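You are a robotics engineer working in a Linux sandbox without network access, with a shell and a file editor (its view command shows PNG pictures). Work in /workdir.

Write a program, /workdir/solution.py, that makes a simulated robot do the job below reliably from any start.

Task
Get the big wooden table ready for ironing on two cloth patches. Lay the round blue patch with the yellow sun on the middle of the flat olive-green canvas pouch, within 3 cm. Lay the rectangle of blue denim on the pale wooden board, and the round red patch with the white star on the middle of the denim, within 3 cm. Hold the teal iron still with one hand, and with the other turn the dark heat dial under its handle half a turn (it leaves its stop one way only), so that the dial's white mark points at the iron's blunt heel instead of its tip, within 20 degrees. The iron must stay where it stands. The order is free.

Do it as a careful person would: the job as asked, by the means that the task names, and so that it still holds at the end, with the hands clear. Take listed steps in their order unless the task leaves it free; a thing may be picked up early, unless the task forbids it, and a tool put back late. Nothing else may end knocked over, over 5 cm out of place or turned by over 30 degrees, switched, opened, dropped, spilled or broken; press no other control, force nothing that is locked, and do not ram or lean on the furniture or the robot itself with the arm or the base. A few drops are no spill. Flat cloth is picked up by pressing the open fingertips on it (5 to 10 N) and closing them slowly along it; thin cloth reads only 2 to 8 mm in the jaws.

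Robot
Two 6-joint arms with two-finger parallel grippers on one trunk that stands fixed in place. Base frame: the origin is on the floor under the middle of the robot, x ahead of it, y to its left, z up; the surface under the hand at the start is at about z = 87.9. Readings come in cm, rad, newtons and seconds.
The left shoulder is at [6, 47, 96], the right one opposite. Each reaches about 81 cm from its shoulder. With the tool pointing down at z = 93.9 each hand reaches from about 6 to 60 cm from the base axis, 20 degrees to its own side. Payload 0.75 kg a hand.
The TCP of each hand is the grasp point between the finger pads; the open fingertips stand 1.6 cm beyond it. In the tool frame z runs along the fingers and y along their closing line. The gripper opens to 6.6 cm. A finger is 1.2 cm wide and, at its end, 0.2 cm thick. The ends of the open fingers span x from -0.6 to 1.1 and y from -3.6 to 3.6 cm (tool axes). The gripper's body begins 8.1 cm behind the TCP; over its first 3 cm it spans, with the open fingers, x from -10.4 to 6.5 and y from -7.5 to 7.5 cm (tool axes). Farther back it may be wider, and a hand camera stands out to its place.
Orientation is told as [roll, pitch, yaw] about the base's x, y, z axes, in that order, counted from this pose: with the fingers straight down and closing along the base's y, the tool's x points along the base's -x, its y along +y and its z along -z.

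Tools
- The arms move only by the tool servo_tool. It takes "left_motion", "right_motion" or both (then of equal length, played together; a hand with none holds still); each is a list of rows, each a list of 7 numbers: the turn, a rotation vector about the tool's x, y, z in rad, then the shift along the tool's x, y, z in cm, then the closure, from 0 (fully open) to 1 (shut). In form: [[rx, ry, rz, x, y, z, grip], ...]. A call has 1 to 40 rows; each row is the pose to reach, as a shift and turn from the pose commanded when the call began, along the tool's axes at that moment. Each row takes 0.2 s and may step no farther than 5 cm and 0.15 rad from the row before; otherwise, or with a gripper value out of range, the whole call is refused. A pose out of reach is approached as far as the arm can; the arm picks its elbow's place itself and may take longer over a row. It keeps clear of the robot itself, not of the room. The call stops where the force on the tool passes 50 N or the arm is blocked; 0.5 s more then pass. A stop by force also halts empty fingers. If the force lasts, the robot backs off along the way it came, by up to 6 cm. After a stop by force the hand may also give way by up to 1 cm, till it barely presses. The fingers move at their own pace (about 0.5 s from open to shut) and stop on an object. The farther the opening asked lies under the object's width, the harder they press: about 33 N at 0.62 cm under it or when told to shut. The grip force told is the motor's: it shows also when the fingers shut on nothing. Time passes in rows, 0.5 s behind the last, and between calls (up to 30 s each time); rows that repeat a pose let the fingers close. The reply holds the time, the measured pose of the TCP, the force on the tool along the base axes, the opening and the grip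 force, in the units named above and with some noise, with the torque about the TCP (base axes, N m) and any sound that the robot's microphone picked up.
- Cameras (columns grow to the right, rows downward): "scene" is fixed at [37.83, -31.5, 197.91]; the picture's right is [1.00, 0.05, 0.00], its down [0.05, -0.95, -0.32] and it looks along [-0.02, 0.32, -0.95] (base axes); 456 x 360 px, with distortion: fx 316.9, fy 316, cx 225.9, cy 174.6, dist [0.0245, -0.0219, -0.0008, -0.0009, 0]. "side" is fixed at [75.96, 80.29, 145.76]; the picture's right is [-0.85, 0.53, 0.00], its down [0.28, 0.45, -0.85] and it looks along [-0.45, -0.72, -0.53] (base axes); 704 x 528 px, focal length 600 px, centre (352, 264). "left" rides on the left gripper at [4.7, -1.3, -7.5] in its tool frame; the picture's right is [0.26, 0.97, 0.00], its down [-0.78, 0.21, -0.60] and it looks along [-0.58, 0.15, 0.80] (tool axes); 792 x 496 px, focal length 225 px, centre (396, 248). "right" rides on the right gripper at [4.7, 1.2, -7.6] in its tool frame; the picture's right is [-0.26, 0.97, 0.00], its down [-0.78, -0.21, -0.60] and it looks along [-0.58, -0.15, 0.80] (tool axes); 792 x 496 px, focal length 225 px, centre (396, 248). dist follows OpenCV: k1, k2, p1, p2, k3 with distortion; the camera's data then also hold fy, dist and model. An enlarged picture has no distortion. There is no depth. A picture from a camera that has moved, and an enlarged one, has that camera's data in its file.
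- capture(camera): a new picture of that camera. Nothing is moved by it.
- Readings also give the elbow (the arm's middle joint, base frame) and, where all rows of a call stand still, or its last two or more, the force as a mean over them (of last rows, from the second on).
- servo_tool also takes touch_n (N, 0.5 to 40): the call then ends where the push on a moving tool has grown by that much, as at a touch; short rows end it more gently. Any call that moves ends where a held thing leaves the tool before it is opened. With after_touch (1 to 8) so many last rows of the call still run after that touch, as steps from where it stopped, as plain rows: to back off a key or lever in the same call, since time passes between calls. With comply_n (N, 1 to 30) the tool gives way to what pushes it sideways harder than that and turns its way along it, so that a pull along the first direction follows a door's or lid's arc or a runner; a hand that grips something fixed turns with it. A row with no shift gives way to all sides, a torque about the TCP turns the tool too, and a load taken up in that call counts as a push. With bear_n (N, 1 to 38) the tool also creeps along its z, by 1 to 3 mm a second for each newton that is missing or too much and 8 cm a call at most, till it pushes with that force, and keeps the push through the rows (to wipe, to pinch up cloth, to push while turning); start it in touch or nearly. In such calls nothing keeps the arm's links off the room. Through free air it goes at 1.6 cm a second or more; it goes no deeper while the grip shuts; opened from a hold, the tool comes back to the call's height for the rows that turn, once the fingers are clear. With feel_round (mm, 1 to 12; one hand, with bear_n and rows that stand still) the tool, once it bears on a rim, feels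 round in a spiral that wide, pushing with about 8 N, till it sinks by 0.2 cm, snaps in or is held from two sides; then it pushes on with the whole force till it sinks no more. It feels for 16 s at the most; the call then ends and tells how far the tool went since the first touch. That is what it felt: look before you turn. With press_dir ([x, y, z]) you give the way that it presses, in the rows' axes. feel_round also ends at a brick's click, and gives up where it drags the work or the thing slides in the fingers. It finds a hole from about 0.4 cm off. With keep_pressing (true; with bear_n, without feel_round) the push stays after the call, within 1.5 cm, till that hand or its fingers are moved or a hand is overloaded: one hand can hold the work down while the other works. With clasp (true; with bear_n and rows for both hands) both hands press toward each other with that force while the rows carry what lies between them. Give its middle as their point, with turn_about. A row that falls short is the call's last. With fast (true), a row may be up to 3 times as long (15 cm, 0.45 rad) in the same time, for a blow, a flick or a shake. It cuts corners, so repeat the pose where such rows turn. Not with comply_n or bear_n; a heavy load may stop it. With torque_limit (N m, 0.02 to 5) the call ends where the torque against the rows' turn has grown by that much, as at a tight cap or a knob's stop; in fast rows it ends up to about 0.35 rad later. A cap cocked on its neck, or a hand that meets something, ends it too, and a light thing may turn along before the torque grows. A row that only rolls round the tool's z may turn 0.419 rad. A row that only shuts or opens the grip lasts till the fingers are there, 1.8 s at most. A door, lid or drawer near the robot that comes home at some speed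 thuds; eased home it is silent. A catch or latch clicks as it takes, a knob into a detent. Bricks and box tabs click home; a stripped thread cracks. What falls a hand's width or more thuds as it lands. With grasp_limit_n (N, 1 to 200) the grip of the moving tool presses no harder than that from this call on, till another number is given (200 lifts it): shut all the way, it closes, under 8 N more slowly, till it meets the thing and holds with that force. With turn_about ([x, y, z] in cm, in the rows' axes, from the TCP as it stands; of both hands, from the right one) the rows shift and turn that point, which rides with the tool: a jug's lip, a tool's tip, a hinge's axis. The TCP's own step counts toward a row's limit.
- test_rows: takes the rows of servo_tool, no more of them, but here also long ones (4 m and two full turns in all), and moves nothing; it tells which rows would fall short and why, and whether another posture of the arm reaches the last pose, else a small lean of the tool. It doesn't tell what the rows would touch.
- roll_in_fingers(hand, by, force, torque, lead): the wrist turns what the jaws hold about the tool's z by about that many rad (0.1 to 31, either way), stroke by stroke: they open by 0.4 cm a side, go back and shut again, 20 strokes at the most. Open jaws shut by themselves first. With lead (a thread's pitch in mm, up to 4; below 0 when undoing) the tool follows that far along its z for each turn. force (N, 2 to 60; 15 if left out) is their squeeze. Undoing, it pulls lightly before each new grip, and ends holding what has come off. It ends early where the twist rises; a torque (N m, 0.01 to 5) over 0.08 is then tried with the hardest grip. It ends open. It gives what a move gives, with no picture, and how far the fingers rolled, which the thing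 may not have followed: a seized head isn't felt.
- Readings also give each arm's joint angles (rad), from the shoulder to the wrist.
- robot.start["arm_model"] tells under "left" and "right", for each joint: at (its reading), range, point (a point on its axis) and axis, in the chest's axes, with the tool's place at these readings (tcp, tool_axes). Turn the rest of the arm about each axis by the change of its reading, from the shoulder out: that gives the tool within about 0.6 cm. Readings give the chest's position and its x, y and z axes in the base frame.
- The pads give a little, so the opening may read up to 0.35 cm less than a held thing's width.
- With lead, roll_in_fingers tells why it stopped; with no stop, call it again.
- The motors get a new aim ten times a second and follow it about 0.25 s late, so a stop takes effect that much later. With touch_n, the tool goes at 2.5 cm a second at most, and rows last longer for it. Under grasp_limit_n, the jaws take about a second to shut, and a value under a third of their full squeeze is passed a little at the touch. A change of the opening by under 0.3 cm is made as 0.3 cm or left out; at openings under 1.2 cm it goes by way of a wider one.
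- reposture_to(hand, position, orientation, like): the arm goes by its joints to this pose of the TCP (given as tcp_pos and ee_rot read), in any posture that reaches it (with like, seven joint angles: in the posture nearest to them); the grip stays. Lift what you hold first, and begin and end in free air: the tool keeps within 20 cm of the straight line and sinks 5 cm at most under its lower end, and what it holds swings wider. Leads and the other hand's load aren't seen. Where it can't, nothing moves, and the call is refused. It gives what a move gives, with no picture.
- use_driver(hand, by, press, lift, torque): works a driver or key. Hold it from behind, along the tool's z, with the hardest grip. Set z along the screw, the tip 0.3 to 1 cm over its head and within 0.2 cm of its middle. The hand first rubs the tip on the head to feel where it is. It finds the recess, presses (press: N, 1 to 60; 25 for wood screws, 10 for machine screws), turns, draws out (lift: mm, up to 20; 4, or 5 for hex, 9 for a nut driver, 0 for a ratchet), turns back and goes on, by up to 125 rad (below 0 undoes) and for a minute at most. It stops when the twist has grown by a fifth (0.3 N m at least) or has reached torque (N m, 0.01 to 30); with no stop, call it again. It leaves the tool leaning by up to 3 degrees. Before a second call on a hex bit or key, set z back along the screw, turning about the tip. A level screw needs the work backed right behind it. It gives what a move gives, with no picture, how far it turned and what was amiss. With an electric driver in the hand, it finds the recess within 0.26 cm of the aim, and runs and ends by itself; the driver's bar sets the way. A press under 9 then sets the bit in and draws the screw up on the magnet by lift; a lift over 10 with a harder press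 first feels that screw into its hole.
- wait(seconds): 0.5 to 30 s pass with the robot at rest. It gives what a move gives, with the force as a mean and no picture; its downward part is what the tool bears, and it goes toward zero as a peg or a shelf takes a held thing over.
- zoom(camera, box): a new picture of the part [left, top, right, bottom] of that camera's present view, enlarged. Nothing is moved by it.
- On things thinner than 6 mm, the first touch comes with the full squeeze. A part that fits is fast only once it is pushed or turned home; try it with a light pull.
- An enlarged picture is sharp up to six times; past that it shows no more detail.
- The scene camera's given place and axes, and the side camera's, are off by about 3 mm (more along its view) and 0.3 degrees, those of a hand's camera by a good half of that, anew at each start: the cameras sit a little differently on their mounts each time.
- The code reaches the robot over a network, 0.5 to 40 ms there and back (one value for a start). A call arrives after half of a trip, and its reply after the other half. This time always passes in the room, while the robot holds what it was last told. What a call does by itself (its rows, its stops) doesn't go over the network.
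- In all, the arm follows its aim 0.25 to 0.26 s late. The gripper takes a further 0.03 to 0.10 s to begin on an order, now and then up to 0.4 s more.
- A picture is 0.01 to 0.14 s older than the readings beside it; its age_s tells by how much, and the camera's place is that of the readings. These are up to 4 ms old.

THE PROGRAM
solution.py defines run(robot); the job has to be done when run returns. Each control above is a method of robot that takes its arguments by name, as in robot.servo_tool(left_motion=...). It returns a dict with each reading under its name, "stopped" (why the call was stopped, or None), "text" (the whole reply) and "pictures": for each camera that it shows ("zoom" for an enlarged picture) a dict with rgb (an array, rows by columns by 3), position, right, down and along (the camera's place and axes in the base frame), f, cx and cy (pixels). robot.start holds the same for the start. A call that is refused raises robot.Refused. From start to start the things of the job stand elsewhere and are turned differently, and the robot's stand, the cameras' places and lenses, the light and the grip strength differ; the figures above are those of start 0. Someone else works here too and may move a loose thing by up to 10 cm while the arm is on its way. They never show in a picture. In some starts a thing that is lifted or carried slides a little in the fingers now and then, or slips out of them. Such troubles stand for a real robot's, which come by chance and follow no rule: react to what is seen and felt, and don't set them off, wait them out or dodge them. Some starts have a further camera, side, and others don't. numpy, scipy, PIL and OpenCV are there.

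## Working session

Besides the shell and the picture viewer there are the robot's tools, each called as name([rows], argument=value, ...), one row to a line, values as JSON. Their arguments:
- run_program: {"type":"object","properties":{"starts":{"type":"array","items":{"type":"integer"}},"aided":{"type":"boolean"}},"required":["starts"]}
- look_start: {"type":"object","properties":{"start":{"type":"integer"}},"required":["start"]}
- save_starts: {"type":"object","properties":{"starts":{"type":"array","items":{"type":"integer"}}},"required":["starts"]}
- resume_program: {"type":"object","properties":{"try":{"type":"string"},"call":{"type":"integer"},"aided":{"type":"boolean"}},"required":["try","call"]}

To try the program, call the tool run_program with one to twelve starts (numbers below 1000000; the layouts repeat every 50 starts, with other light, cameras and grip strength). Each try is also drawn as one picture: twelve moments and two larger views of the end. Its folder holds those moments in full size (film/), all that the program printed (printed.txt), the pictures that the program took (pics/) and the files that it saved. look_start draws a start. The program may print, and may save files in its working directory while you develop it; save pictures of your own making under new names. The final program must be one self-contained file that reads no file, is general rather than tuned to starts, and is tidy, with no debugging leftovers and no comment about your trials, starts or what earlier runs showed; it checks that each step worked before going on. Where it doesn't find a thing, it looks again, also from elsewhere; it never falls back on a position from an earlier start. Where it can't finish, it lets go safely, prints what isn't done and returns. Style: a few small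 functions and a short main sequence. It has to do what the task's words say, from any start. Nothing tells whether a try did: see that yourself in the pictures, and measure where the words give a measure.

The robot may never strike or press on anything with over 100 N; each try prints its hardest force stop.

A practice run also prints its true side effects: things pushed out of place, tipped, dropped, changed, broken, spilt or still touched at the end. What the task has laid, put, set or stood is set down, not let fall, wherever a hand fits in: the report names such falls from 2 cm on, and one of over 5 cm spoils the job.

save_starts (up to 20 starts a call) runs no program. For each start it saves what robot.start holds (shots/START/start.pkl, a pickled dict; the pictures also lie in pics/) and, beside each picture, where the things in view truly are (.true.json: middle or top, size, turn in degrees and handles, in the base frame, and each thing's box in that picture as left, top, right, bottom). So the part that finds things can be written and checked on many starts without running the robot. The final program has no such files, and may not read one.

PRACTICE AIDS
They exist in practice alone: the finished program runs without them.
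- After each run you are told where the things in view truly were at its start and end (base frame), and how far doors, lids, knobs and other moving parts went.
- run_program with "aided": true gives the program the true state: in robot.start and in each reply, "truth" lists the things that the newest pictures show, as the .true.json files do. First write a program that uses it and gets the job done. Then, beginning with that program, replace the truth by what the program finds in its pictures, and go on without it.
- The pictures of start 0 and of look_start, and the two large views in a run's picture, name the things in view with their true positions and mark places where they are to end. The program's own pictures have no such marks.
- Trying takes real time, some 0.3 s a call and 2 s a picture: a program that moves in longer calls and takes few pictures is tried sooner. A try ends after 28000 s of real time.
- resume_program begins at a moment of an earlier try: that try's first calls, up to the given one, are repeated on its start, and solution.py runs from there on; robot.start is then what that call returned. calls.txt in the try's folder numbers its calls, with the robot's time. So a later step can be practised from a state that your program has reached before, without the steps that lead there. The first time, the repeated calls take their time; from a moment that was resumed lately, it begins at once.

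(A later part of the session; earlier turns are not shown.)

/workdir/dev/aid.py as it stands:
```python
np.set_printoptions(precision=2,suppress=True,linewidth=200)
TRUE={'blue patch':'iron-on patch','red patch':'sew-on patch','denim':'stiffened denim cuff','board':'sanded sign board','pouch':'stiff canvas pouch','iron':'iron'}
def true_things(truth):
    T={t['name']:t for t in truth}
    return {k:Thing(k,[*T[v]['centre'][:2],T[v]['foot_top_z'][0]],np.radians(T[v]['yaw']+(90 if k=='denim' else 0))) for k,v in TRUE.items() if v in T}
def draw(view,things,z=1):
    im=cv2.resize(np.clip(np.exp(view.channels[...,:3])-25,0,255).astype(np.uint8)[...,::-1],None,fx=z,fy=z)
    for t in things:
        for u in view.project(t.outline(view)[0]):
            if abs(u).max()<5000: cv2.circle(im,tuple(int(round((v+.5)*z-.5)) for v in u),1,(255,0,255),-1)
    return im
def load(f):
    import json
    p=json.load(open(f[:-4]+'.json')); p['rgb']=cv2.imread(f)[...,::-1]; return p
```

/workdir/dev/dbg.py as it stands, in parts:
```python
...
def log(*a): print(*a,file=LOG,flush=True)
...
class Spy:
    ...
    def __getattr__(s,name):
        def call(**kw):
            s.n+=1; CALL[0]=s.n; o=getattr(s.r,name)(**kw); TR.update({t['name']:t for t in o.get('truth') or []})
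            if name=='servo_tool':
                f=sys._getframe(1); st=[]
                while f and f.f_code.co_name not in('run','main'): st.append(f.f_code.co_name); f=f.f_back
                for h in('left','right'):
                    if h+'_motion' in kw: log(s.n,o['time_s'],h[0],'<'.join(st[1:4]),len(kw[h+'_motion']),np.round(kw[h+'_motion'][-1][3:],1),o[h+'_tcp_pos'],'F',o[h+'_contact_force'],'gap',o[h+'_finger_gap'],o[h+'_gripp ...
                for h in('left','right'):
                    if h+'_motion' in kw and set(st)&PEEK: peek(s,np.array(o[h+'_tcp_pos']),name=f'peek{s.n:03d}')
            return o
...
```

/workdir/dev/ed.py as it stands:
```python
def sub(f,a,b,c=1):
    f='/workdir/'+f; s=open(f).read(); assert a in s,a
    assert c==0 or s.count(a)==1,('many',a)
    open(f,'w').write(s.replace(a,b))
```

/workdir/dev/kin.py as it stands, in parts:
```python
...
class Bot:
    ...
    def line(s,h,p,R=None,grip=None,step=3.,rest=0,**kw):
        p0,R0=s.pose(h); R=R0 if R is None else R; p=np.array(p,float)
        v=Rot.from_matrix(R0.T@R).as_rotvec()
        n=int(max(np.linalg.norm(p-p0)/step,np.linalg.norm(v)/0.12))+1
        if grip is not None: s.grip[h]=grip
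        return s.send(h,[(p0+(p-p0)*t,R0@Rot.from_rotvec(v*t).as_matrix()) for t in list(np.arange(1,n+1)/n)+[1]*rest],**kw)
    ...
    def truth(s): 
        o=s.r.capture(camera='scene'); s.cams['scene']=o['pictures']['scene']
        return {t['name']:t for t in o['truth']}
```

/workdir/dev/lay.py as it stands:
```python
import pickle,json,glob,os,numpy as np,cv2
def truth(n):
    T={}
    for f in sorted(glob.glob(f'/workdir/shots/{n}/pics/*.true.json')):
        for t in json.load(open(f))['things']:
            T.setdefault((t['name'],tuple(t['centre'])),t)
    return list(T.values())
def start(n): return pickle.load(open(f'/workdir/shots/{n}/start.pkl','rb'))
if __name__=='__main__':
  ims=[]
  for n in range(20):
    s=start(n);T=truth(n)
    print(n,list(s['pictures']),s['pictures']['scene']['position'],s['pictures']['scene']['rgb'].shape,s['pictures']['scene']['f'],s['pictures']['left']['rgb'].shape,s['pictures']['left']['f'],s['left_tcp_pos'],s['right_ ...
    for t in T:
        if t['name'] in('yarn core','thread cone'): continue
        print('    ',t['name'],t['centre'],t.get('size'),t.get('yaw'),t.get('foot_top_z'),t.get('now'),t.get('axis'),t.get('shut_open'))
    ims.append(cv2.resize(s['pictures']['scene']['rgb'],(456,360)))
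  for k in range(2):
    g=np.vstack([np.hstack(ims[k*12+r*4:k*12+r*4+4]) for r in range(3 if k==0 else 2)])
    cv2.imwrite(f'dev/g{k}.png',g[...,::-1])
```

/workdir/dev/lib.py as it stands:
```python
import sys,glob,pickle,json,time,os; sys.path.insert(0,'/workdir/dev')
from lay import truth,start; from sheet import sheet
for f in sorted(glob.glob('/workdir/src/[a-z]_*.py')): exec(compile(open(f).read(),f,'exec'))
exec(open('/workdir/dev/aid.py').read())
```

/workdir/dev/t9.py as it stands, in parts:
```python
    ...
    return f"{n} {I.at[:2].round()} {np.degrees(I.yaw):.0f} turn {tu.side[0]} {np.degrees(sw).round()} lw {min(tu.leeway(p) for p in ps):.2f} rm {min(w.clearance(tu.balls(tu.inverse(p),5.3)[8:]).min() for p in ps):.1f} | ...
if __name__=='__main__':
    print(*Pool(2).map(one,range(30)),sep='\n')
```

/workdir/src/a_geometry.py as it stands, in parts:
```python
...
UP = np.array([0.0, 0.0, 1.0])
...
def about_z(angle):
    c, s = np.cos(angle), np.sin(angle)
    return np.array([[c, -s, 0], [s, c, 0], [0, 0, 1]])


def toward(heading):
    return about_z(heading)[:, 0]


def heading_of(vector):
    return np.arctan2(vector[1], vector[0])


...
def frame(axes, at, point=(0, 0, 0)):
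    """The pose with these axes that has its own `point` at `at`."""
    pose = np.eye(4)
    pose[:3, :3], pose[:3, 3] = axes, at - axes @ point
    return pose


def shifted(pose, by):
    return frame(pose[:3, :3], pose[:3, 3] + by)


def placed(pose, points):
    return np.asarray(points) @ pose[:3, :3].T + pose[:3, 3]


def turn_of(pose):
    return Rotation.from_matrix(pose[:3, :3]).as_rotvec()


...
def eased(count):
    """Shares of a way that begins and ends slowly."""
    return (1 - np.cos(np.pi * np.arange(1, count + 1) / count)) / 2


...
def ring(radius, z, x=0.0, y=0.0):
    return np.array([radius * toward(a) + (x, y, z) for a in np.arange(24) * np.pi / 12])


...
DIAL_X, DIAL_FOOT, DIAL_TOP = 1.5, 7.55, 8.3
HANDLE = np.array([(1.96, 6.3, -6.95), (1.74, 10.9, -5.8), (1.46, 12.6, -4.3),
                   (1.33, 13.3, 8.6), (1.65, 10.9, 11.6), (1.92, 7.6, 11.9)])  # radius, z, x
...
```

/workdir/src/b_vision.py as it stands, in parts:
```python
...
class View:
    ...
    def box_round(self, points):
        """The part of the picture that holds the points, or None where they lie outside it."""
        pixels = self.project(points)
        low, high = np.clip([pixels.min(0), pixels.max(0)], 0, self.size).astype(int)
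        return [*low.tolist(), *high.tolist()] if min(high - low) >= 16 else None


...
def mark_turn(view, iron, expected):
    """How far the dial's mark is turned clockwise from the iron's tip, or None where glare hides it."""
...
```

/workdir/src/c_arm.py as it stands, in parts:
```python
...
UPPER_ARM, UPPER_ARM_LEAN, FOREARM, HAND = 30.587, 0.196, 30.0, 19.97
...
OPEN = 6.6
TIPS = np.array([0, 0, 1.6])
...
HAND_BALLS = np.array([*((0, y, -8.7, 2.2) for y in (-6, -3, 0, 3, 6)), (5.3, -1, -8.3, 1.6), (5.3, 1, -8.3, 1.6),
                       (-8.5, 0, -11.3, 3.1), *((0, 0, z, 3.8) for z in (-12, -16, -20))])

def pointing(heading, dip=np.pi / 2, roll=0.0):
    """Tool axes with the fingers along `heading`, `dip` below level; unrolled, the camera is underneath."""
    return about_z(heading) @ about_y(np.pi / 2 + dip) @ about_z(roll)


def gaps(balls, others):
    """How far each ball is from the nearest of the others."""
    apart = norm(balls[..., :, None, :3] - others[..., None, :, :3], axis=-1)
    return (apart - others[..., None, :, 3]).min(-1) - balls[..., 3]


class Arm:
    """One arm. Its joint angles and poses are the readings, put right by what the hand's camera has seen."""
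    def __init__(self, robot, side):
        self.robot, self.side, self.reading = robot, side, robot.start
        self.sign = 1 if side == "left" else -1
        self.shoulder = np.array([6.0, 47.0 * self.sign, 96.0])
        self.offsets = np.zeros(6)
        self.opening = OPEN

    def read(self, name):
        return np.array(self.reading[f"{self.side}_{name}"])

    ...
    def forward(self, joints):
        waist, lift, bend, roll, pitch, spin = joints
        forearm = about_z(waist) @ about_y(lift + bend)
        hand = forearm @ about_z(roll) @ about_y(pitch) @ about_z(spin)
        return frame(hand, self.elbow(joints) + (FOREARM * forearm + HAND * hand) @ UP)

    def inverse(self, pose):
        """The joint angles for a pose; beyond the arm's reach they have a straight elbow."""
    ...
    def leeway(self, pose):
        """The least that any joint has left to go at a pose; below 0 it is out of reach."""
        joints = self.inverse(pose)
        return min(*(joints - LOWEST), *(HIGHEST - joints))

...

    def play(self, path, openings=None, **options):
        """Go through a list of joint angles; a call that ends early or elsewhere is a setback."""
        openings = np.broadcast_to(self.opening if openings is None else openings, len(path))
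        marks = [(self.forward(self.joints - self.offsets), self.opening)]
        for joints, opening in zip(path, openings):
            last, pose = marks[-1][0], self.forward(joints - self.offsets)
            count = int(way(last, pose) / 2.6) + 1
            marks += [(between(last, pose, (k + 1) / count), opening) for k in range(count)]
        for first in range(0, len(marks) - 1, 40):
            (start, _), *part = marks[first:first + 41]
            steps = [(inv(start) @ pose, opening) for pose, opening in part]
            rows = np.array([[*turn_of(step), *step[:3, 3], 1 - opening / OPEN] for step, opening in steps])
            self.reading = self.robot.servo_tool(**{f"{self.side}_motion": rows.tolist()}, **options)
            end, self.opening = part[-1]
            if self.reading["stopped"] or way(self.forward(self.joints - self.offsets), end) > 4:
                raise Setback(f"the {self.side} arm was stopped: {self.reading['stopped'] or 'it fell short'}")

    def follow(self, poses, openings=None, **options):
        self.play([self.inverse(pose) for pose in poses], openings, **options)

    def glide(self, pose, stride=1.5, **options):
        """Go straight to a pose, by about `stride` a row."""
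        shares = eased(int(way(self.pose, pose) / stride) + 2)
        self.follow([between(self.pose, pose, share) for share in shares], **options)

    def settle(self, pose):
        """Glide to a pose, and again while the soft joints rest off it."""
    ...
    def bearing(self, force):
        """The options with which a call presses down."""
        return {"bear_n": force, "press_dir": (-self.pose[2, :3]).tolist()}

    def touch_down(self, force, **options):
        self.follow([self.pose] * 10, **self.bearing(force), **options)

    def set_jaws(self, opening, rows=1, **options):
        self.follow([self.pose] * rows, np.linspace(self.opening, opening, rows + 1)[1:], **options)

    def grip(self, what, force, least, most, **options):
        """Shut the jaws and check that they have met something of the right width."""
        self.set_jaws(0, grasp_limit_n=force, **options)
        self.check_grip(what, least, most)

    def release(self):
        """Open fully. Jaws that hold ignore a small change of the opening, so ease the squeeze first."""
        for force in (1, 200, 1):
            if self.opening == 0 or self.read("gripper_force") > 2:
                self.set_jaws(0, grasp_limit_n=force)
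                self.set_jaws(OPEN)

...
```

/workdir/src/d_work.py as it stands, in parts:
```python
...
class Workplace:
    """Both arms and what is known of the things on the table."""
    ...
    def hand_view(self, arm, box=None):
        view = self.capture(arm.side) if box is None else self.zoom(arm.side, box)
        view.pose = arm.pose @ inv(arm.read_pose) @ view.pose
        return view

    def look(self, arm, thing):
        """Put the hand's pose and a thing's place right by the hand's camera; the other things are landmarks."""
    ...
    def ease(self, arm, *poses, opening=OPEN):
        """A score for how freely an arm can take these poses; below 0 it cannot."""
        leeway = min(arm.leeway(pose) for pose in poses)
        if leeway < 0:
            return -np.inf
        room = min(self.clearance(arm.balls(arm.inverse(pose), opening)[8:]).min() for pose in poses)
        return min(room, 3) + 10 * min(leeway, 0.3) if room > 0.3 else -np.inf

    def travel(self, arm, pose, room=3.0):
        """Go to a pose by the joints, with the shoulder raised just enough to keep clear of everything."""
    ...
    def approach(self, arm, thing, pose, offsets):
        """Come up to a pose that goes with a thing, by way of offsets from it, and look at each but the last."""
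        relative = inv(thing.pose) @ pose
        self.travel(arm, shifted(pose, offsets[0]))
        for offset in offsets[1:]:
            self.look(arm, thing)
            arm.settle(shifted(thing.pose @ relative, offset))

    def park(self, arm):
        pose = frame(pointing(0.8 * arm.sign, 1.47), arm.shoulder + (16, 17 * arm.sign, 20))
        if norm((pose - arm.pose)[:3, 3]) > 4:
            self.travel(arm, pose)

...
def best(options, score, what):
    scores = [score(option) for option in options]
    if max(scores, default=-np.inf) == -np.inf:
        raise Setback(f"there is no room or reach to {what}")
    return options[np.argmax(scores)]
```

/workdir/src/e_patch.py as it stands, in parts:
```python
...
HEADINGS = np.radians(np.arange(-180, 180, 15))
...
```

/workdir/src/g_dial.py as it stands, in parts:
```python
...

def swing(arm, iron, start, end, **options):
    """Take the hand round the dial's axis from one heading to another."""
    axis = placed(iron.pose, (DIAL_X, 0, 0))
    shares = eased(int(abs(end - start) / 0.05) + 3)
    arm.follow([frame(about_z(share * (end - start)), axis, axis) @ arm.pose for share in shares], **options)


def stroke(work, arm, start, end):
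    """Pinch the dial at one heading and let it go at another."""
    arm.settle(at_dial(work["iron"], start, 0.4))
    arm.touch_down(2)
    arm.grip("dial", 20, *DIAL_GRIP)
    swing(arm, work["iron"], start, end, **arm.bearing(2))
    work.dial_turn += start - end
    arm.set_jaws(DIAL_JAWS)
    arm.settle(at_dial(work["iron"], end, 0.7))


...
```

View /workdir/dev/v.png

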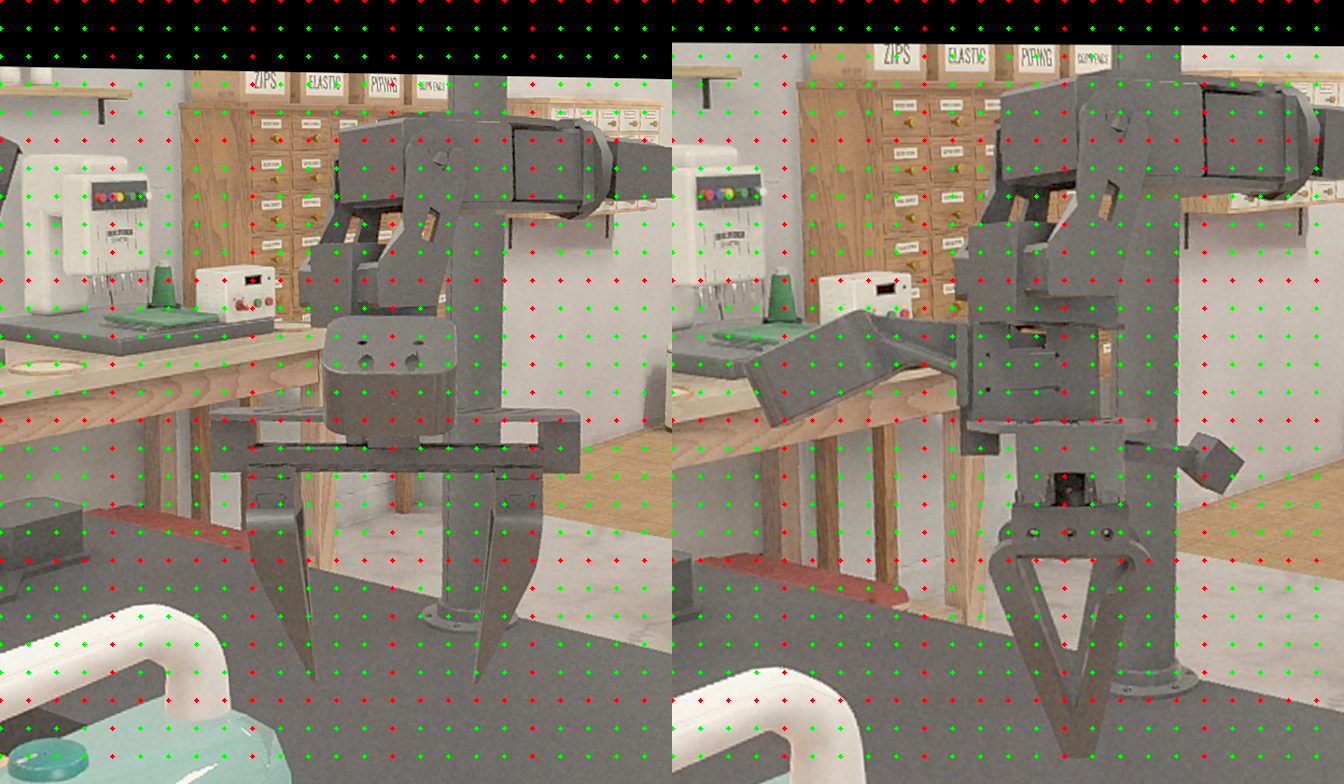

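```bash
cd /workdir && W=170 dev/lg 023_start16 45 66 | cut -c1-120; cat > /tmp/a.py <<'E'
import sys; sys.path.insert(0,'/workdir/dev')
from lib import *
import matplotlib; matplotlib.use('Agg'); import matplotlib.pyplot as plt
E
python3 /tmp/a.py 2>&1 | tail -1; cat > dev/t10.py <<'E'
from lib import *
class R0: start=None
def jac(a,q):
    P=a.forward(q); return np.array([np.r_[(a.forward(q+s)-P)[:3,3]/100,turn_of(a.forward(q+s)@inv(P))]/1e-4 for s in 1e-4*np.eye(6)])
def plot(series,W=260):
    ims=[]
    for name,S in series:
        im=np.full((W,W,3),255,np.uint8); A=np.vstack([s for s in S]); m=abs(A).max(0)*1.05
        cv2.line(im,(0,W//2),(W,W//2),(200,)*3); cv2.line(im,(W//2,0),(W//2,W),(200,)*3); cv2.rectangle(im,(0,0),(W-1,W-1),(0,0,0))
        for s,c in zip(S,[(255,0,0),(0,160,0),(0,0,255),(0,160,220),(200,0,200),(0,0,0)]*4):
            for x,y in s: cv2.circle(im,(int(W/2*(1+x/m[0])),int(W/2*(1-y/m[1]))),2,c,-1)
        cv2.putText(im,f'{name} x{m[0]:.3f} y{m[1]:.3f}',(3,14),0,.42,(0,0,0)); ims.append(im)
    cv2.imwrite('/workdir/dev/v.png',np.vstack([np.hstack(ims[i:i+6]) for i in range(0,len(ims),6)]))
if __name__=='__main__':
  S=[]
  for f in glob.glob('runs/013_*/d.pkl'):
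    L=pickle.load(open(f,'rb'))
    for h in('left','right'):
        a=Arm(R0,h); out=[]
        for cmd,o,rest in L:
            a.reading=o; q=a.joints; e=a.inverse(frame(cmd[h][1],cmd[h][0]))-a.inverse(a.read_pose)
            out.append((q,e,jac(a,q)@np.r_[a.read('contact_force'),a.read('moment')]))
        o=np.array(out); o[1:,0]=np.clip(np.diff(o[:,0],axis=0),-.05,.05); S.append(o[1:])
  plot([(f'e-tau{j}',[s[:,[1,2],j] for s in S]) for j in range(6)]+[(f'dq-e{j}',[s[:,[0,1],j] for s in S]) for j in range(6)]+[(f'dq-tau{j}',[s[:,[0,2],j] for s in S]) for j in range(6)])
E
python3 dev/t10.py
```

```text
 MARK 22 62 exp 60 true 59.5
56 108.7 r follow 13 [0.3 0.5 0.3 0.2] [45.08,-3.44,100.91] F [-24.6,-17.1,-6.6] gap 5.25 0.0 
 look 23 [-0.2 0.2 0. ] [-1.1 -0.5 -0.3] iron m0.71 s0.59 at [44.7 0.4] 200 d0.6 true [44.5,-0.1,96.5] yaw -160.0 tilt 1
 MARK 24 60 exp 62 true 59.5
59 110.3 r follow 3 [-0.9 0.2 1.6 0.2] [45.38,-2.63,100.41] F [-21.5,-19.1,-1.1] gap 5.25 0.0 
60 111.5 r follow 3 [-0.6 -0.4 0.9 0.2] [44.61,-1.93,99.86] F [-5.4,-7.3,1.0] gap 5.3 0.0 
61 112.5 r follow 2 [-0.5 -0.1 -0.2 0.2] [44.25,-1.72,99.48] F [0.8,-0.5,4.2] gap 5.31 0.0 
62 115.0 r follow 10 [-0. 0. 0. 0.2] [44.14,-1.72,98.51] F [1.4,-0.9,9.1] gap 5.31 0.1 
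63 116.2 r follow 1 [0. 0. 0. 1.] [44.21,-1.69,98.53] F [19.7,9.5,11.5] gap 4.06 19.7 
64 119.3 r follow 13 [-0.2 0. 0. 1. ] [44.2,-1.73,98.28] F [12.3,3.8,8.2] gap 4.01 17.8 heard=click
65 120.2 r follow 1 [ 0. -0. -0. 0.2] [44.29,-1.76,98.35] F [4.5,0.8,4.6] gap 5.3 0.0 
66 121.4 r follow 3 [ 0.9 0.1 -1. 0.2] [44.29,-2.09,98.36] F [13.5,9.7,-2.0] gap 5.3 0.0 
67 122.5 r follow 3 [ 1.1 0.1 -0.8 0.2] [44.44,-2.51,98.57] F [10.7,7.3,-6.8] gap 5.3 0.0 
68 123.7 r follow 3 [ 1.1 -0. -0.3 0.2] [44.44,-2.57,99.53] F [8.1,7.2,-6.6] gap 5.3 0.0 
 look 25 [ 0.2 -0.1 0.1] [ 0.8 0.2 -0.1] iron m0.70 s0.57 at [44.6 0.7] 203 d0.3 true [44.4,0.4,96.5] yaw -157.0 |tab 0.
 MARK 26 88 exp 89 true 89.7
71 127.1 r follow 12 [0.3 0.5 0.2 0.2] [45.06,-2.86,100.96] F [-24.0,-17.5,-5.9] gap 5.24 0.0 
 look 27 [-0.2 0.2 -0.1] [-0.9 -0.5 -0.3] iron m0.72 s0.59 at [44.4 0.9] 203 d0.3 true [44.3,0.4,96.6] yaw -157.0 tilt 1
 MARK 28 88 exp 88 true 89.8
74 128.7 r follow 3 [-1. -0. 1.5 0.2] [45.02,-2.05,100.39] F [-21.1,-17.5,0.4] gap 5.28 0.0 
75 129.6 r follow 2 [-0.7 -0.3 0.6 0.2] [44.4,-1.58,99.84] F [3.8,-0.4,4.1] gap 5.3 0.1 
76 130.6 r follow 2 [-0.5 0. -0.3 0.2] [44.2,-1.52,99.52] F [-0.7,0.7,2.9] gap 5.3 0.0 
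ModuleNotFoundError: No module named 'matplotlib'
```

View /workdir/dev/v.png

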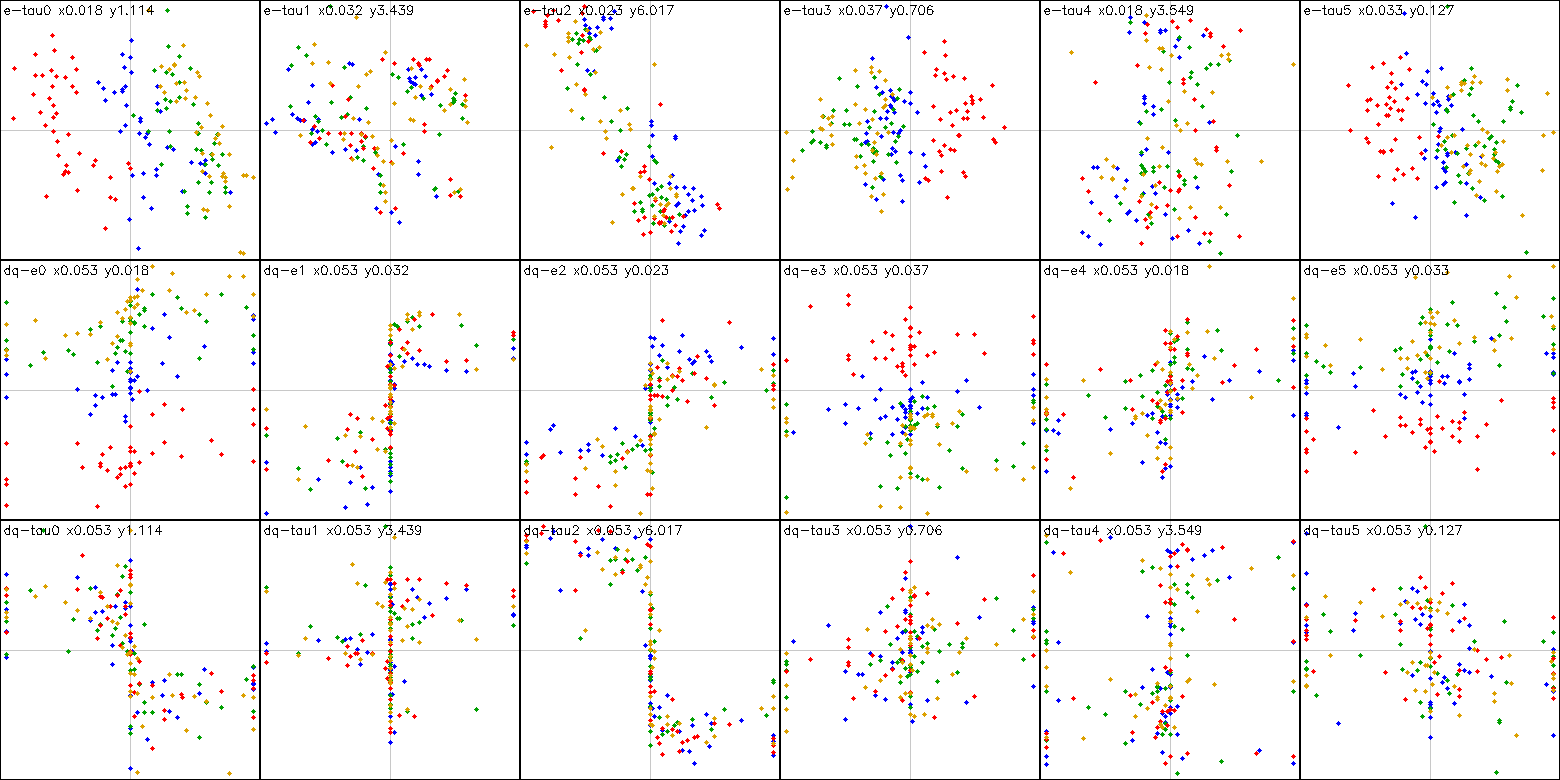

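```bash
cd /workdir && cat > dev/m5.py <<'E'
def run(robot):
    work=Workplace(robot)
    for a in work.arms:
        for at,dip,roll in (((30,40,106),1.57,0),((45,40,106),1.57,0),((58,35,108),1.3,0),((50,25,116),.4,np.pi),((68,20,118),.4,np.pi)):
            p=frame(pointing(-.9*a.sign if roll else 0,dip,roll),np.array(at)*(1,a.sign,1)); work.travel(a,p); q0=a.joints; out=[]
            for s in (-1,1,-1,1):
                q=a.joints; d=s*np.array([1,1,-1,1,1,1])*.07
                a.play([q+k*d for k in eased(8)]); out.append((d-(a.joints-q))*np.sign(d)/2)
            print(a.side[0],q0[[1,2,4]],round(norm((placed(p,-HAND*UP)-a.shoulder)[:2])),*(np.array(out[1:3])*1000).round().astype(int))
        work.park(a)
E
dev/mk m5
```

```text
1047 solution.py
```

run_program(starts=[16,2,55], aided=true)

```text
start 16: the program ran to its end; ended at 198 s after 59 calls; force stops 0; side effects: none; picture: runs/024_start16/film.png
truly, at the start (base frame, cm): iron-on patch middle [36.3, 37.1, 89.1], turned -103.0 degrees; stiff canvas pouch middle [58.9, 36.6, 89.9], turned 90.0 degrees; stiffened denim cuff middle [38.6, -25.9, 89.1], turned -133.0 degrees; sanded sign board middle [58.5, -24.3, 89.9], turned -90.0 degrees; sew-on patch middle [44.5, -15.4, 89.1], turned -90.0 degrees; iron middle [44.3, -1.1, 96.5], turned -165.0 degrees; iron heat dial middle [42.8, -1.6, 96.8], turned to 0.0 degrees (shut 0.0, open 270.0)
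truly, at the end (base frame, cm): iron-on patch middle [36.3, 37.1, 89.1], turned -103.0 degrees; stiff canvas pouch middle [58.9, 36.6, 89.9], turned 90.0 degrees; stiffened denim cuff middle [38.6, -25.9, 89.1], turned -133.0 degrees; sanded sign board middle [58.5, -24.3, 89.9], turned -90.0 degrees; sew-on patch middle [44.5, -15.4, 89.1], turned -90.0 degrees; iron middle [44.3, -1.1, 96.5], turned -165.0 degrees; iron heat dial middle [42.8, -1.6, 96.8], turned to 0.0 degrees (shut 0.0, open 270.0)
truly, parts that move: iron heat dial turns from 0 (shut) to 270 (open) degrees: 0 at the start, 0 to 0 on the way, 0 at the end; bobbin winder power switch turns from 0 (shut) to 90 (open) degrees: 0 at the start, 0 to 0 on the way, 0 at the end; bobbin winder start button slides from 0 (shut) to 4 (open) mm: -0 at the start, -0 to -0 on the way, -0 at the end; bobbin winder spindle turns from 0 (shut) to 360 (open) degrees: 0 at the start, 0 to 0 on the way, 0 at the end; foil press ram slides from 0 (shut) to 61 (open) mm: -0 at the start, -0 to -0 on the way, -0 at the end; foil press lever turns from 0 (shut) to 75 (open) degrees: -0 at the start, -0 to -0 on the way, -0 at the end; yarn winder crank turns from 0 (shut) to 360 (open) degrees: 0 at the start, 0 to 0 on the way, 0 at the end; arbor press ram slides from 0 (shut) to 61 (open) mm: -0 at the start, -0 to -0 on the way, -0 at the end
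l [-0.34  1.93  1.57] 25 [-1 13  8  5  5  1] [ 5 14  7  2  5  5]
l [0.13 1.41 1.61] 40 [ 1 19  8  6  6 -1] [ 2 18  7  5  5  1]
l [0.49 0.83 1.57] 48 [ 1 22 10  5  6  0] [ 4 22  6  3  3  5]
l [-0.05  1.73  0.72] 33 [ 4 19 10  6  5  1] [ 5 19 10  1  8  5]
l [0.76 0.4  1.03] 52 [ 2 24 18 12 10 -5] [ 3 19  4  6  4  0]
r [-0.35  1.94  1.57] 25 [ 0 13  5  5  3  1] [ 0 13  5  5  2  1]
r [0.13 1.41 1.6 ] 40 [ 0 20  9  7  6  1] [ 2 19  7  5  6  2]
r [0.49 0.83 1.57] 48 [ 1 21  3  7  2  1] [ 2 21  4  6  4 -1]
r [-0.05  1.73  0.73] 33 [ 1 18 10  2  7  3] [ 4 18 10 -1  5  7]
r [0.77 0.38 1.04] 52 [ 2 22  4  3  3  3] [ 3 15 -9  4 -5 -2]

start 2: the program ran to its end; ended at 194 s after 58 calls; force stops 0; side effects: none; picture: runs/024_start2/film.png
truly, at the start (base frame, cm): iron-on patch middle [41.6, 31.9, 88.1], turned -103.0 degrees; stiff canvas pouch middle [55.0, 37.0, 89.0], turned 83.0 degrees; stiffened denim cuff middle [41.0, -28.5, 88.1], turned -21.0 degrees; sanded sign board middle [54.2, -22.7, 89.0], turned -90.0 degrees; sew-on patch middle [36.0, -6.6, 88.1], turned -68.0 degrees; iron middle [43.4, 16.9, 95.5], turned 177.0 degrees; iron heat dial middle [41.9, 16.9, 95.9], turned to 0.0 degrees (shut 0.0, open 270.0)
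truly, at the end (base frame, cm): iron-on patch middle [41.6, 31.9, 88.1], turned -103.0 degrees; stiff canvas pouch middle [55.0, 37.0, 89.0], turned 83.0 degrees; stiffened denim cuff middle [41.0, -28.5, 88.1], turned -21.0 degrees; sanded sign board middle [54.2, -22.7, 89.0], turned -90.0 degrees; sew-on patch middle [36.0, -6.6, 88.1], turned -68.0 degrees; iron middle [43.4, 16.9, 95.5], turned 177.0 degrees; iron heat dial middle [41.9, 16.9, 95.9], turned to 0.0 degrees (shut 0.0, open 270.0)
truly, parts that move: iron heat dial turns from 0 (shut) to 270 (open) degrees: 0 at the start, 0 to 0 on the way, 0 at the end; bobbin winder power switch turns from 0 (shut) to 90 (open) degrees: 0 at the start, 0 to 0 on the way, 0 at the end; bobbin winder start button slides from 0 (shut) to 4 (open) mm: -0 at the start, -0 to -0 on the way, -0 at the end; bobbin winder spindle turns from 0 (shut) to 360 (open) degrees: 0 at the start, 0 to 0 on the way, 0 at the end; foil press ram slides from 0 (shut) to 61 (open) mm: -0 at the start, -0 to -0 on the way, -0 at the end; foil press lever turns from 0 (shut) to 75 (open) degrees: -0 at the start, -0 to -0 on the way, -0 at the end; yarn winder crank turns from 0 (shut) to 360 (open) degrees: 0 at the start, 0 to 0 on the way, 0 at the end; yarn winder spindle turns from 0 (shut) to 360 (open) degrees: 0 at the start, 0 to 0 on the way, 0 at the end
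l [-0.35  1.93  1.57] 25 [ 1 14  9  6  3  2] [ 2 14  8  7  4  3]
l [0.13 1.41 1.61] 40 [ 1 19 10  6  6  0] [ 2 20 10  4  7  1]
l [0.49 0.83 1.57] 48 [ 3 19  6  5  2  5] [ 2 21  8  4  5  4]
l [-0.05  1.73  0.73] 33 [ 0 18 11  7  1  0] [ 3 18 11  6  6 -2]
l [0.79 0.34 1.07] 52 [ 2 26 16  9  9 -7] [ 2 24 12  9  7 -5]
r [-0.34  1.93  1.57] 25 [ 2 12 10  2  6  1] [ 4 12  8  2  4  4]
r [0.13 1.41 1.6 ] 40 [ 2 19 12  4  8  3] [ 3 16  7  4  3  4]
r [0.5  0.81 1.58] 48 [ 2 21 11  6  7  1] [ 4 20  8  3  4  2]
r [-0.06  1.73  0.72] 33 [ 1 16 10  3  7  3] [ 2 16 12 -1  8  7]
r [0.78 0.36 1.05] 52 [ 1 15 -7  8 -1 -2] [ 3 19  1  6  2  0]

start 55: the program ran to its end; ended at 194 s after 58 calls; force stops 0; side effects: none; picture: runs/024_start55/film.png
truly, at the start (base frame, cm): iron-on patch middle [32.9, 46.1, 87.4], turned -10.0 degrees; stiff canvas pouch middle [45.9, 36.0, 88.3], turned -1.0 degrees; stiffened denim cuff middle [42.8, -33.6, 87.4], turned -70.0 degrees; sanded sign board middle [57.4, -18.3, 88.3], turned -83.0 degrees; sew-on patch middle [39.6, -10.8, 87.4], turned -148.0 degrees; iron middle [43.5, 15.3, 94.8], turned 13.0 degrees; iron heat dial middle [45.0, 15.6, 95.2], turned to 0.0 degrees (shut 0.0, open 270.0)
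truly, at the end (base frame, cm): iron-on patch middle [32.9, 46.1, 87.4], turned -10.0 degrees; stiff canvas pouch middle [45.9, 36.0, 88.3], turned -1.0 degrees; stiffened denim cuff middle [42.8, -33.6, 87.4], turned -70.0 degrees; sanded sign board middle [57.4, -18.3, 88.3], turned -83.0 degrees; sew-on patch middle [39.6, -10.8, 87.4], turned -148.0 degrees; iron middle [43.5, 15.3, 94.8], turned 13.0 degrees; iron heat dial middle [45.0, 15.6, 95.2], turned to 0.0 degrees (shut 0.0, open 270.0)
truly, parts that move: iron heat dial turns from 0 (shut) to 270 (open) degrees: 0 at the start, 0 to 0 on the way, 0 at the end; bobbin winder power switch turns from 0 (shut) to 90 (open) degrees: 0 at the start, 0 to 0 on the way, 0 at the end; bobbin winder start button slides from 0 (shut) to 4 (open) mm: -0 at the start, -0 to -0 on the way, -0 at the end; bobbin winder spindle turns from 0 (shut) to 360 (open) degrees: 0 at the start, 0 to 0 on the way, 0 at the end; foil press ram slides from 0 (shut) to 61 (open) mm: -0 at the start, -0 to -0 on the way, -0 at the end; foil press lever turns from 0 (shut) to 75 (open) degrees: -0 at the start, -0 to -0 on the way, -0 at the end; yarn winder crank turns from 0 (shut) to 360 (open) degrees: 0 at the start, 0 to 0 on the way, 0 at the end; arbor press ram slides from 0 (shut) to 61 (open) mm: -0 at the start, -0 to -0 on the way, -0 at the end
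l [-0.35  1.93  1.56] 25 [ 0 12 10  4  3 -1] [ 3 14 11  2  4  4]
l [0.13 1.41 1.61] 40 [ 1 21 11  4  4 -1] [ 2 21 10  4  5 -1]
l [0.49 0.81 1.58] 48 [ 2 20  6  4  1  3] [ 2 21  7  3  4  2]
l [-0.05  1.73  0.72] 33 [ 2 18 11  2  3  7] [ 4 18  8  0  5 10]
l [0.79 0.33 1.07] 52 [ 2 19  1  3  2  6] [ 3 17 -2 -3  1  8]
r [-0.35  1.93  1.57] 25 [ 0 10  6  6  3  1] [ 0 10  7  7  5  1]
r [0.12 1.42 1.6 ] 40 [ 1 16  7  6  4  0] [ 3 18  9  3  7  2]
r [0.48 0.84 1.57] 48 [-1 20  8  9  6  1] [ 0 21  9  6  7  2]
r [-0.06  1.74  0.72] 33 [ 1 15  9  3  7  3] [ 1 16  7  6  5 -1]
r [0.77 0.37 1.05] 52 [  3  12 -12   7  -4  -5] [ 3 22  4  1  4  2]
```

```bash
cd /workdir && python3 - <<'E'
import sys; sys.path.insert(0,'dev')
from ed import sub
f='src/c_arm.py'
sub(f,'''        self.opening = OPEN

''','''        self.leads = np.zeros(6)  # from -1 to 1: where each joint's command stands within its slack
        self.opening = OPEN

''')
sub(f,'''    def play(self, path''','''    def take_up_slack(self, path, pressing):
        """A joint that turns back stands still till its command has crossed the slack: add that to the path."""
        reach = norm((placed(self.pose, -HAND * UP) - self.shoulder)[:2])
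        slack = np.array([2, 2 + 0.36 * reach, 8, 4, 4, 2]) / 1000
        first = self.leads
        for last, joints in zip([self.joints, *path], path):
            self.leads = np.clip(self.leads + (joints - last) / 0.002, -1, 1)
            if pressing:
                self.leads[1] = 1
            yield joints + slack * (self.leads - first)

    def play(self, path''')
sub(f,'in zip(path, openings):','in zip(self.take_up_slack(path, "bear_n" in options), openings):')
sub(f,'end) > 4:','end) > 5.5:')
sub(f,'(-8.5, 0, -11.3, 3.1),','(-9.2, -1.2, -12.3, 3.2), (-9.2, 1.2, -12.3, 3.2),\n                      ')
sub('src/g_dial.py','swing(arm, work["iron"], start, end, **arm.bearing(2))','swing(arm, work["iron"], start, end)')
sub('src/g_dial.py','def swing(arm, iron, start, end, **options):','def swing(arm, iron, start, end):')
sub('src/g_dial.py','for share in shares], **options)','for share in shares])')
s=open('dev/dbg.py').read()
s+='''_play=Arm.play
def play(self,path,openings=None,**o):
    _play(self,path,openings,**o)
    if len(path)>1 and abs(path[0]-path[-1]).max()>1e-6: log('        err',(self.pose-self.forward(path[-1]))[:3,3].round(1),((self.joints-path[-1])*1000).astype(int))
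Arm.play=play
'''
open('dev/dbg.py','w').write(s)
E
W=170 dev/lg 023_start19 | grep -e MARK | cut -c6-40 | tr '\n' ';'; echo;  W=170 dev/lg 023_start19 60 75 | cut -c1-120
```

```text
 14 0 exp 0 true 0.0; 16 -4 exp 0 true 0.0; 18 8 exp 6 true 8.9; 20 8 exp 8 true 8.8; 22 14 exp 18 true 16.4; 24 12 exp 14 true 16.4; 26 24 exp 22 true 25.1; 28 24 exp 24 true 25.1; 30 34 exp 34 true 33.7; 32 34 exp 34 true 33.7; 34 44 exp 44 true 43.8; 36 44 exp 44 true 43.8; 38 54 exp 54 true 52.3; 40 52 exp 54 true 52.3; 42 60 exp 62 true 58.9; 44 58 exp 60 true 58.9; 46 66 exp 68 true 68.5; 48 68 exp 66 true 68.5; 50 76 exp 78 true 77.1; 52 76 exp 76 true 77.1; 54 86 exp 85 true 89.8; 56 88 exp 86 true 89.8; 58 90 exp 97 true 89.6; 60 92 exp 90 true 89.7; 62 100 exp 102 true 98.5; 64 98 exp 100 true 98.4; 66 90 exp 108 true 89.5; 68 90 exp 90 true 89.6; 70 98 exp 100 true 98.4; 72 90 exp 98 true 89.5; 74 90 exp 99 true 90.3; 76 90 exp 90 true 90.2; 78 100 exp 100 true 98.9; 80 98 exp 100 true 98.8; 82 106 exp 108 true 106.3; 84 106 exp 106 true 106.3; 86 114 exp 115 true 114.7; 88 114 exp 114 true 114.7; 90 118 exp 123 true 119.8; 92 118 exp 118 true 119.8; 94 126 exp 127 true 127.9; 96 126 exp 126 true 127.9; 98 136 exp 135 true 136.1; 100 136 exp 136 true 136.1; 102 142 exp 145 true 143.7; 104 142 exp 142 true 143.7; 106 154 exp 152 true 151.9; 108 152 exp 154 true 151.9;
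70 109.0 l follow 6 [ 0.1 -0.1 0.2 1. ] [46.24,6.55,96.57] F [-24.5,14.5,8.3] gap 4.03 16.7 
71 110.7 l follow 1 [ 0. -0. 0. 0.2] [46.24,6.56,96.6] F [-4.8,1.8,-0.7] gap 5.35 0.1 
72 111.7 l follow 2 [ 0.7 0.1 -0. 0.2] [46.1,6.26,96.56] F [-25.4,12.3,2.8] gap 5.35 0.1 
73 112.6 l follow 2 [ 0.7 0.1 -0.4 0.2] [45.92,6.39,96.59] F [-21.7,10.3,-2.0] gap 5.35 0.2 
74 113.6 l follow 2 [ 0.7 -0.1 -0.4 0.2] [46.01,6.47,96.6] F [5.7,-3.7,-1.2] gap 5.35 0.1 
 look 25 [0. 0. 0.] [-0.4 0.2 0.3] iron m0.61 s0.56 at [44.3 8.2] 321 d0.1 true [44.2,6.5,95.1] yaw -39.0 |tab 0.1 0.6 |
 MARK 26 24 exp 22 true 25.1
77 115.9 l follow 6 [-0.1 0.2 -0.1 0.2] [46.07,6.54,96.51] F [22.7,-10.4,0.4] gap 5.35 0.0 
 look 27 [ 0. 0. -0.] [ 0.4 -0.1 -0.3] iron m0.59 s0.58 at [44.2 8.1] 320 d0.1 true [44.2,6.5,95.1] yaw -39.0 |tab 0.1 0
 MARK 28 24 exp 24 true 25.1
80 117.3 l follow 2 [ 0.3 0.1 -0.3 0.2] [45.96,6.7,96.51] F [23.2,-12.1,-2.6] gap 5.35 0.1 
81 118.2 l follow 2 [ 0.4 -0.1 -0.1 0.2] [46.04,6.69,96.57] F [16.7,-9.0,-3.6] gap 5.35 0.0 
82 119.1 l follow 2 [ 0.4 -0. -0. 0.2] [46.04,6.69,96.57] F [1.8,-1.0,-6.6] gap 5.35 0.1 
83 121.6 l follow 10 [0. 0. 0. 0.2] [46.11,6.53,96.57] F [10.6,-4.3,4.4] gap 5.35 0.0 
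84 123.4 l follow 1 [0. 0. 0. 1.] [46.1,6.51,96.56] F [2.5,0.1,3.7] gap 4.03 16.6 
85 125.2 l follow 6 [ 0.1 -0.1 0.2 1. ] [46.19,6.39,96.56] F [-24.0,14.1,7.8] gap 4.03 16.6 
```

```bash
cd /workdir && cat > src/g_dial.py <<'E'
# ---------------------------------------------------------------- the dial

DIAL_JAWS = 5.3
DIAL_GRIP, HANDLE_GRIP = (3.3, 4.5), (1.8, 4.6)
FINGER_CORNER = np.array([-0.6, 0, TIPS[2]])


def at_dial(iron, heading, dip, height=0.0):
    """The pose that reaches under the handle to the dial's foot; the heading counts from the iron's heel."""
    spot = (DIAL_X, 0, DIAL_FOOT + height) - 0.25 * toward(heading)
    return iron.pose @ frame(pointing(heading, dip, np.pi), spot, FINGER_CORNER)


def way_to_dial(pose):
    back = -toward(heading_of(pose[:3, 2]))
    return [7 * back + 3 * UP, 3.5 * back + 1.2 * UP, 0.5 * UP]


def way_to_handle(pose):
    return [-8 * pose[:3, 2] + UP, -4.5 * pose[:3, 2], 0 * UP]


def sweeps(work, arm):
    """The dips and ranges of headings in which a hand can swing round the dial, with score and room taken."""
    for dip, side in itertools.product((0.34, 0.4, 0.47, 0.56), (90, -90)):
        headings = np.radians(side + np.arange(-25, 26, 2.5))
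        poses = [at_dial(work["iron"], heading, dip) for heading in headings]
        eases = [work.ease(arm, *(shifted(pose, by) for by in way_to_dial(pose)), opening=5) for pose in poses]
        for first, last in itertools.combinations(range(len(poses)), 2):
            if 6 <= last - first <= 13 and (ease := min(eases[first:last + 1])) > 0:
                balls = [arm.balls(arm.inverse(poses[k]), DIAL_JAWS) for k in (first, (first + last) // 2, last)]
                yield ease + 0.5 * (last - first), (dip, headings[first], headings[last]), np.vstack(balls)


def holds(work, arm):
    """The poses in which a hand can grip the handle, with score and room taken."""
    knots = placed(work["iron"].pose, HANDLE[:, [2, 0, 1]] * (1, 0, 1))
    spots = ((0, 0.75), (1, 0.3), (2, 0.55), (2, 0.9), (3, 0.5), (4, 0.1))
    for (k, share), heading, dip, side in itertools.product(spots, HEADINGS, np.arange(0.1, 1.6, 0.15), (1, -1)):
        along = knots[k + 1] - knots[k]
        z = pointing(heading, dip)[:, 2]
        y = side * np.cross(z, along) / norm(along)
        if norm(y) > 0.6:
            pose = frame(np.c_[np.cross(y, z) / norm(y), y / norm(y), z], knots[k] + share * along, (0, 0, 0.4))
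            if (ease := work.ease(arm, *(shifted(pose, by) for by in way_to_handle(pose)))) > 0:
                yield ease + pose[2, 0] + 2 * norm(y), pose, arm.balls(arm.inverse(pose), HANDLE_GRIP[1])


def plan_dial(work):
    """Which arm holds the iron, and where, and how the other one swings round the dial."""
    plans = []
    for turner, holder in (work.arms, work.arms[::-1]):
        for (swing, sweep, swept), (grasp, hold, balls) in itertools.product(sweeps(work, turner), holds(work, holder)):
            apart = gaps(balls, swept).min()
            if apart > 1:
                plans.append((1.5 * swing + grasp + 2 * min(apart, 3), holder, hold, turner, sweep))
    return best(plans, lambda plan: plan[0], "hold the iron and turn its dial")[1:]


def read_dial(work, arm):
    """Find the iron in the hand's camera and note the dial's turn; tell whether its mark showed."""
    iron = work["iron"]
    box = work.look(arm, iron).box_round(placed(iron.pose, ring(3.5, DIAL_TOP, DIAL_X)))
    turn = mark_turn(work.hand_view(arm, box), iron, work.dial_turn)
    if turn is not None:
        work.dial_turn = turn
    return turn is not None


def swing(arm, iron, turn):
    """Take the hand round the dial's axis."""
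    def turned(share):
        axis = placed(iron.pose, (DIAL_X, 0, 0))
        return frame(about_z(share * turn), axis, axis) @ arm.pose

    arm.follow([turned(share) for share in eased(int(abs(arm.inverse(turned(1)) - arm.joints).max() / 0.06) + 3)])


def stroke(work, arm, start, turn, dip):
    """Pinch the dial at one heading, turn it clockwise and let it go."""
    arm.settle(at_dial(work["iron"], start, dip, 0.3))
    arm.touch_down(2)
    arm.grip("dial", 20, *DIAL_GRIP)
    swing(arm, work["iron"], -turn)
    work.dial_turn += turn
    arm.set_jaws(DIAL_JAWS)
    arm.settle(at_dial(work["iron"], start - turn, dip, 0.5))


def turn_dial(work):
    iron = work["iron"]
    holder, hold, turner, (dip, low, high) = plan_dial(work)
    work.approach(holder, iron, hold, way_to_handle(hold))
    holder.grip("iron's handle", 20, *HANDLE_GRIP)
    heading = middle = (low + high) / 2
    way_in = way_to_dial(at_dial(iron, middle, dip))
    turner.set_jaws(DIAL_JAWS)
    work.approach(turner, iron, at_dial(iron, middle, dip), way_in)
    for _ in range(24):
        read_dial(work, turner)
        rest = np.pi - work.dial_turn
        if abs(rest) < np.radians(7):
            break
        turn = np.clip(rest, low - high, high - low)
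        swing(turner, iron, middle + turn / 2 - heading)
        read_dial(work, turner)
        stroke(work, turner, middle + turn / 2, turn, dip)
        heading = middle - turn / 2
    swing(turner, iron, middle - heading)
    turner.glide(shifted(turner.pose, way_in[0]), stride=0.8)
    holder.release()
    holder.glide(shifted(holder.pose, way_to_handle(hold)[0]), stride=0.8)


E
cat > dev/t9.py <<'E'
from lib import *
from multiprocessing import Pool
def mkwork(n):
    class R: pass
    R.start=start(n%30); w=Workplace(R); T=true_things(truth(n%30)); dz=88-T['iron'].at[2]
    for t in T.values(): t.at[2]+=dz
    if n>=30:
        g=np.random.default_rng(n); T['iron'].yaw=g.uniform(-np.pi,np.pi); T['iron'].at[:2]+=g.normal(size=2)*1.5
    w.things.update(T); return w
def one(n):
    w=mkwork(n); t=time.time(); I=w['iron']; s=f'{n} {I.at[:2].round()} {np.degrees(I.yaw):.0f}'
    try: h,hold,tu,(dip,*sw)=plan_dial(w)
    except Setback as e: return 0,s+f' NONE {[len(list(f(w,a))) for f in (sweeps,holds) for a in w.arms]}'
    ps=[at_dial(I,a,dip) for a in np.linspace(*sw,5)]; sb=np.vstack([tu.balls(tu.inverse(p),5.3) for p in ps]); hb=h.balls(h.inverse(hold),4.6); rel=inv(I.pose)@hold
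    return np.degrees(sw[1]-sw[0]),s+f" turn {tu.side[0]} {dip} {np.degrees(sw).round()} lw {min(tu.leeway(p) for p in ps):.2f} | hold {rel[[0,2],3].round(1)} hd {np.degrees(heading_of(rel[:3,2])):.0f} dip {-np.arcsin(rel[2,2]):.1f} xz {rel[2,0]:.1f} lw {h.leeway(hold):.2f} apart {gaps(hb,sb).min():.1f} t{time.time()-t:.0f}"
if __name__=='__main__':
    O=Pool(2).map(one,range(*map(int,sys.argv[1:3]))); print(np.unique(np.round([o[0] for o in O]),return_counts=True)); print(*[o[1] for o in O if o[0]<float(sys.argv[3])],sep='\n')
E
time python3 dev/t9.py 0 150 21; dev/mk m4
```

```text
Still running in the background as job /tmp/bash_jobs.1000/3ea0bb19ff95 (pid 4118).
```

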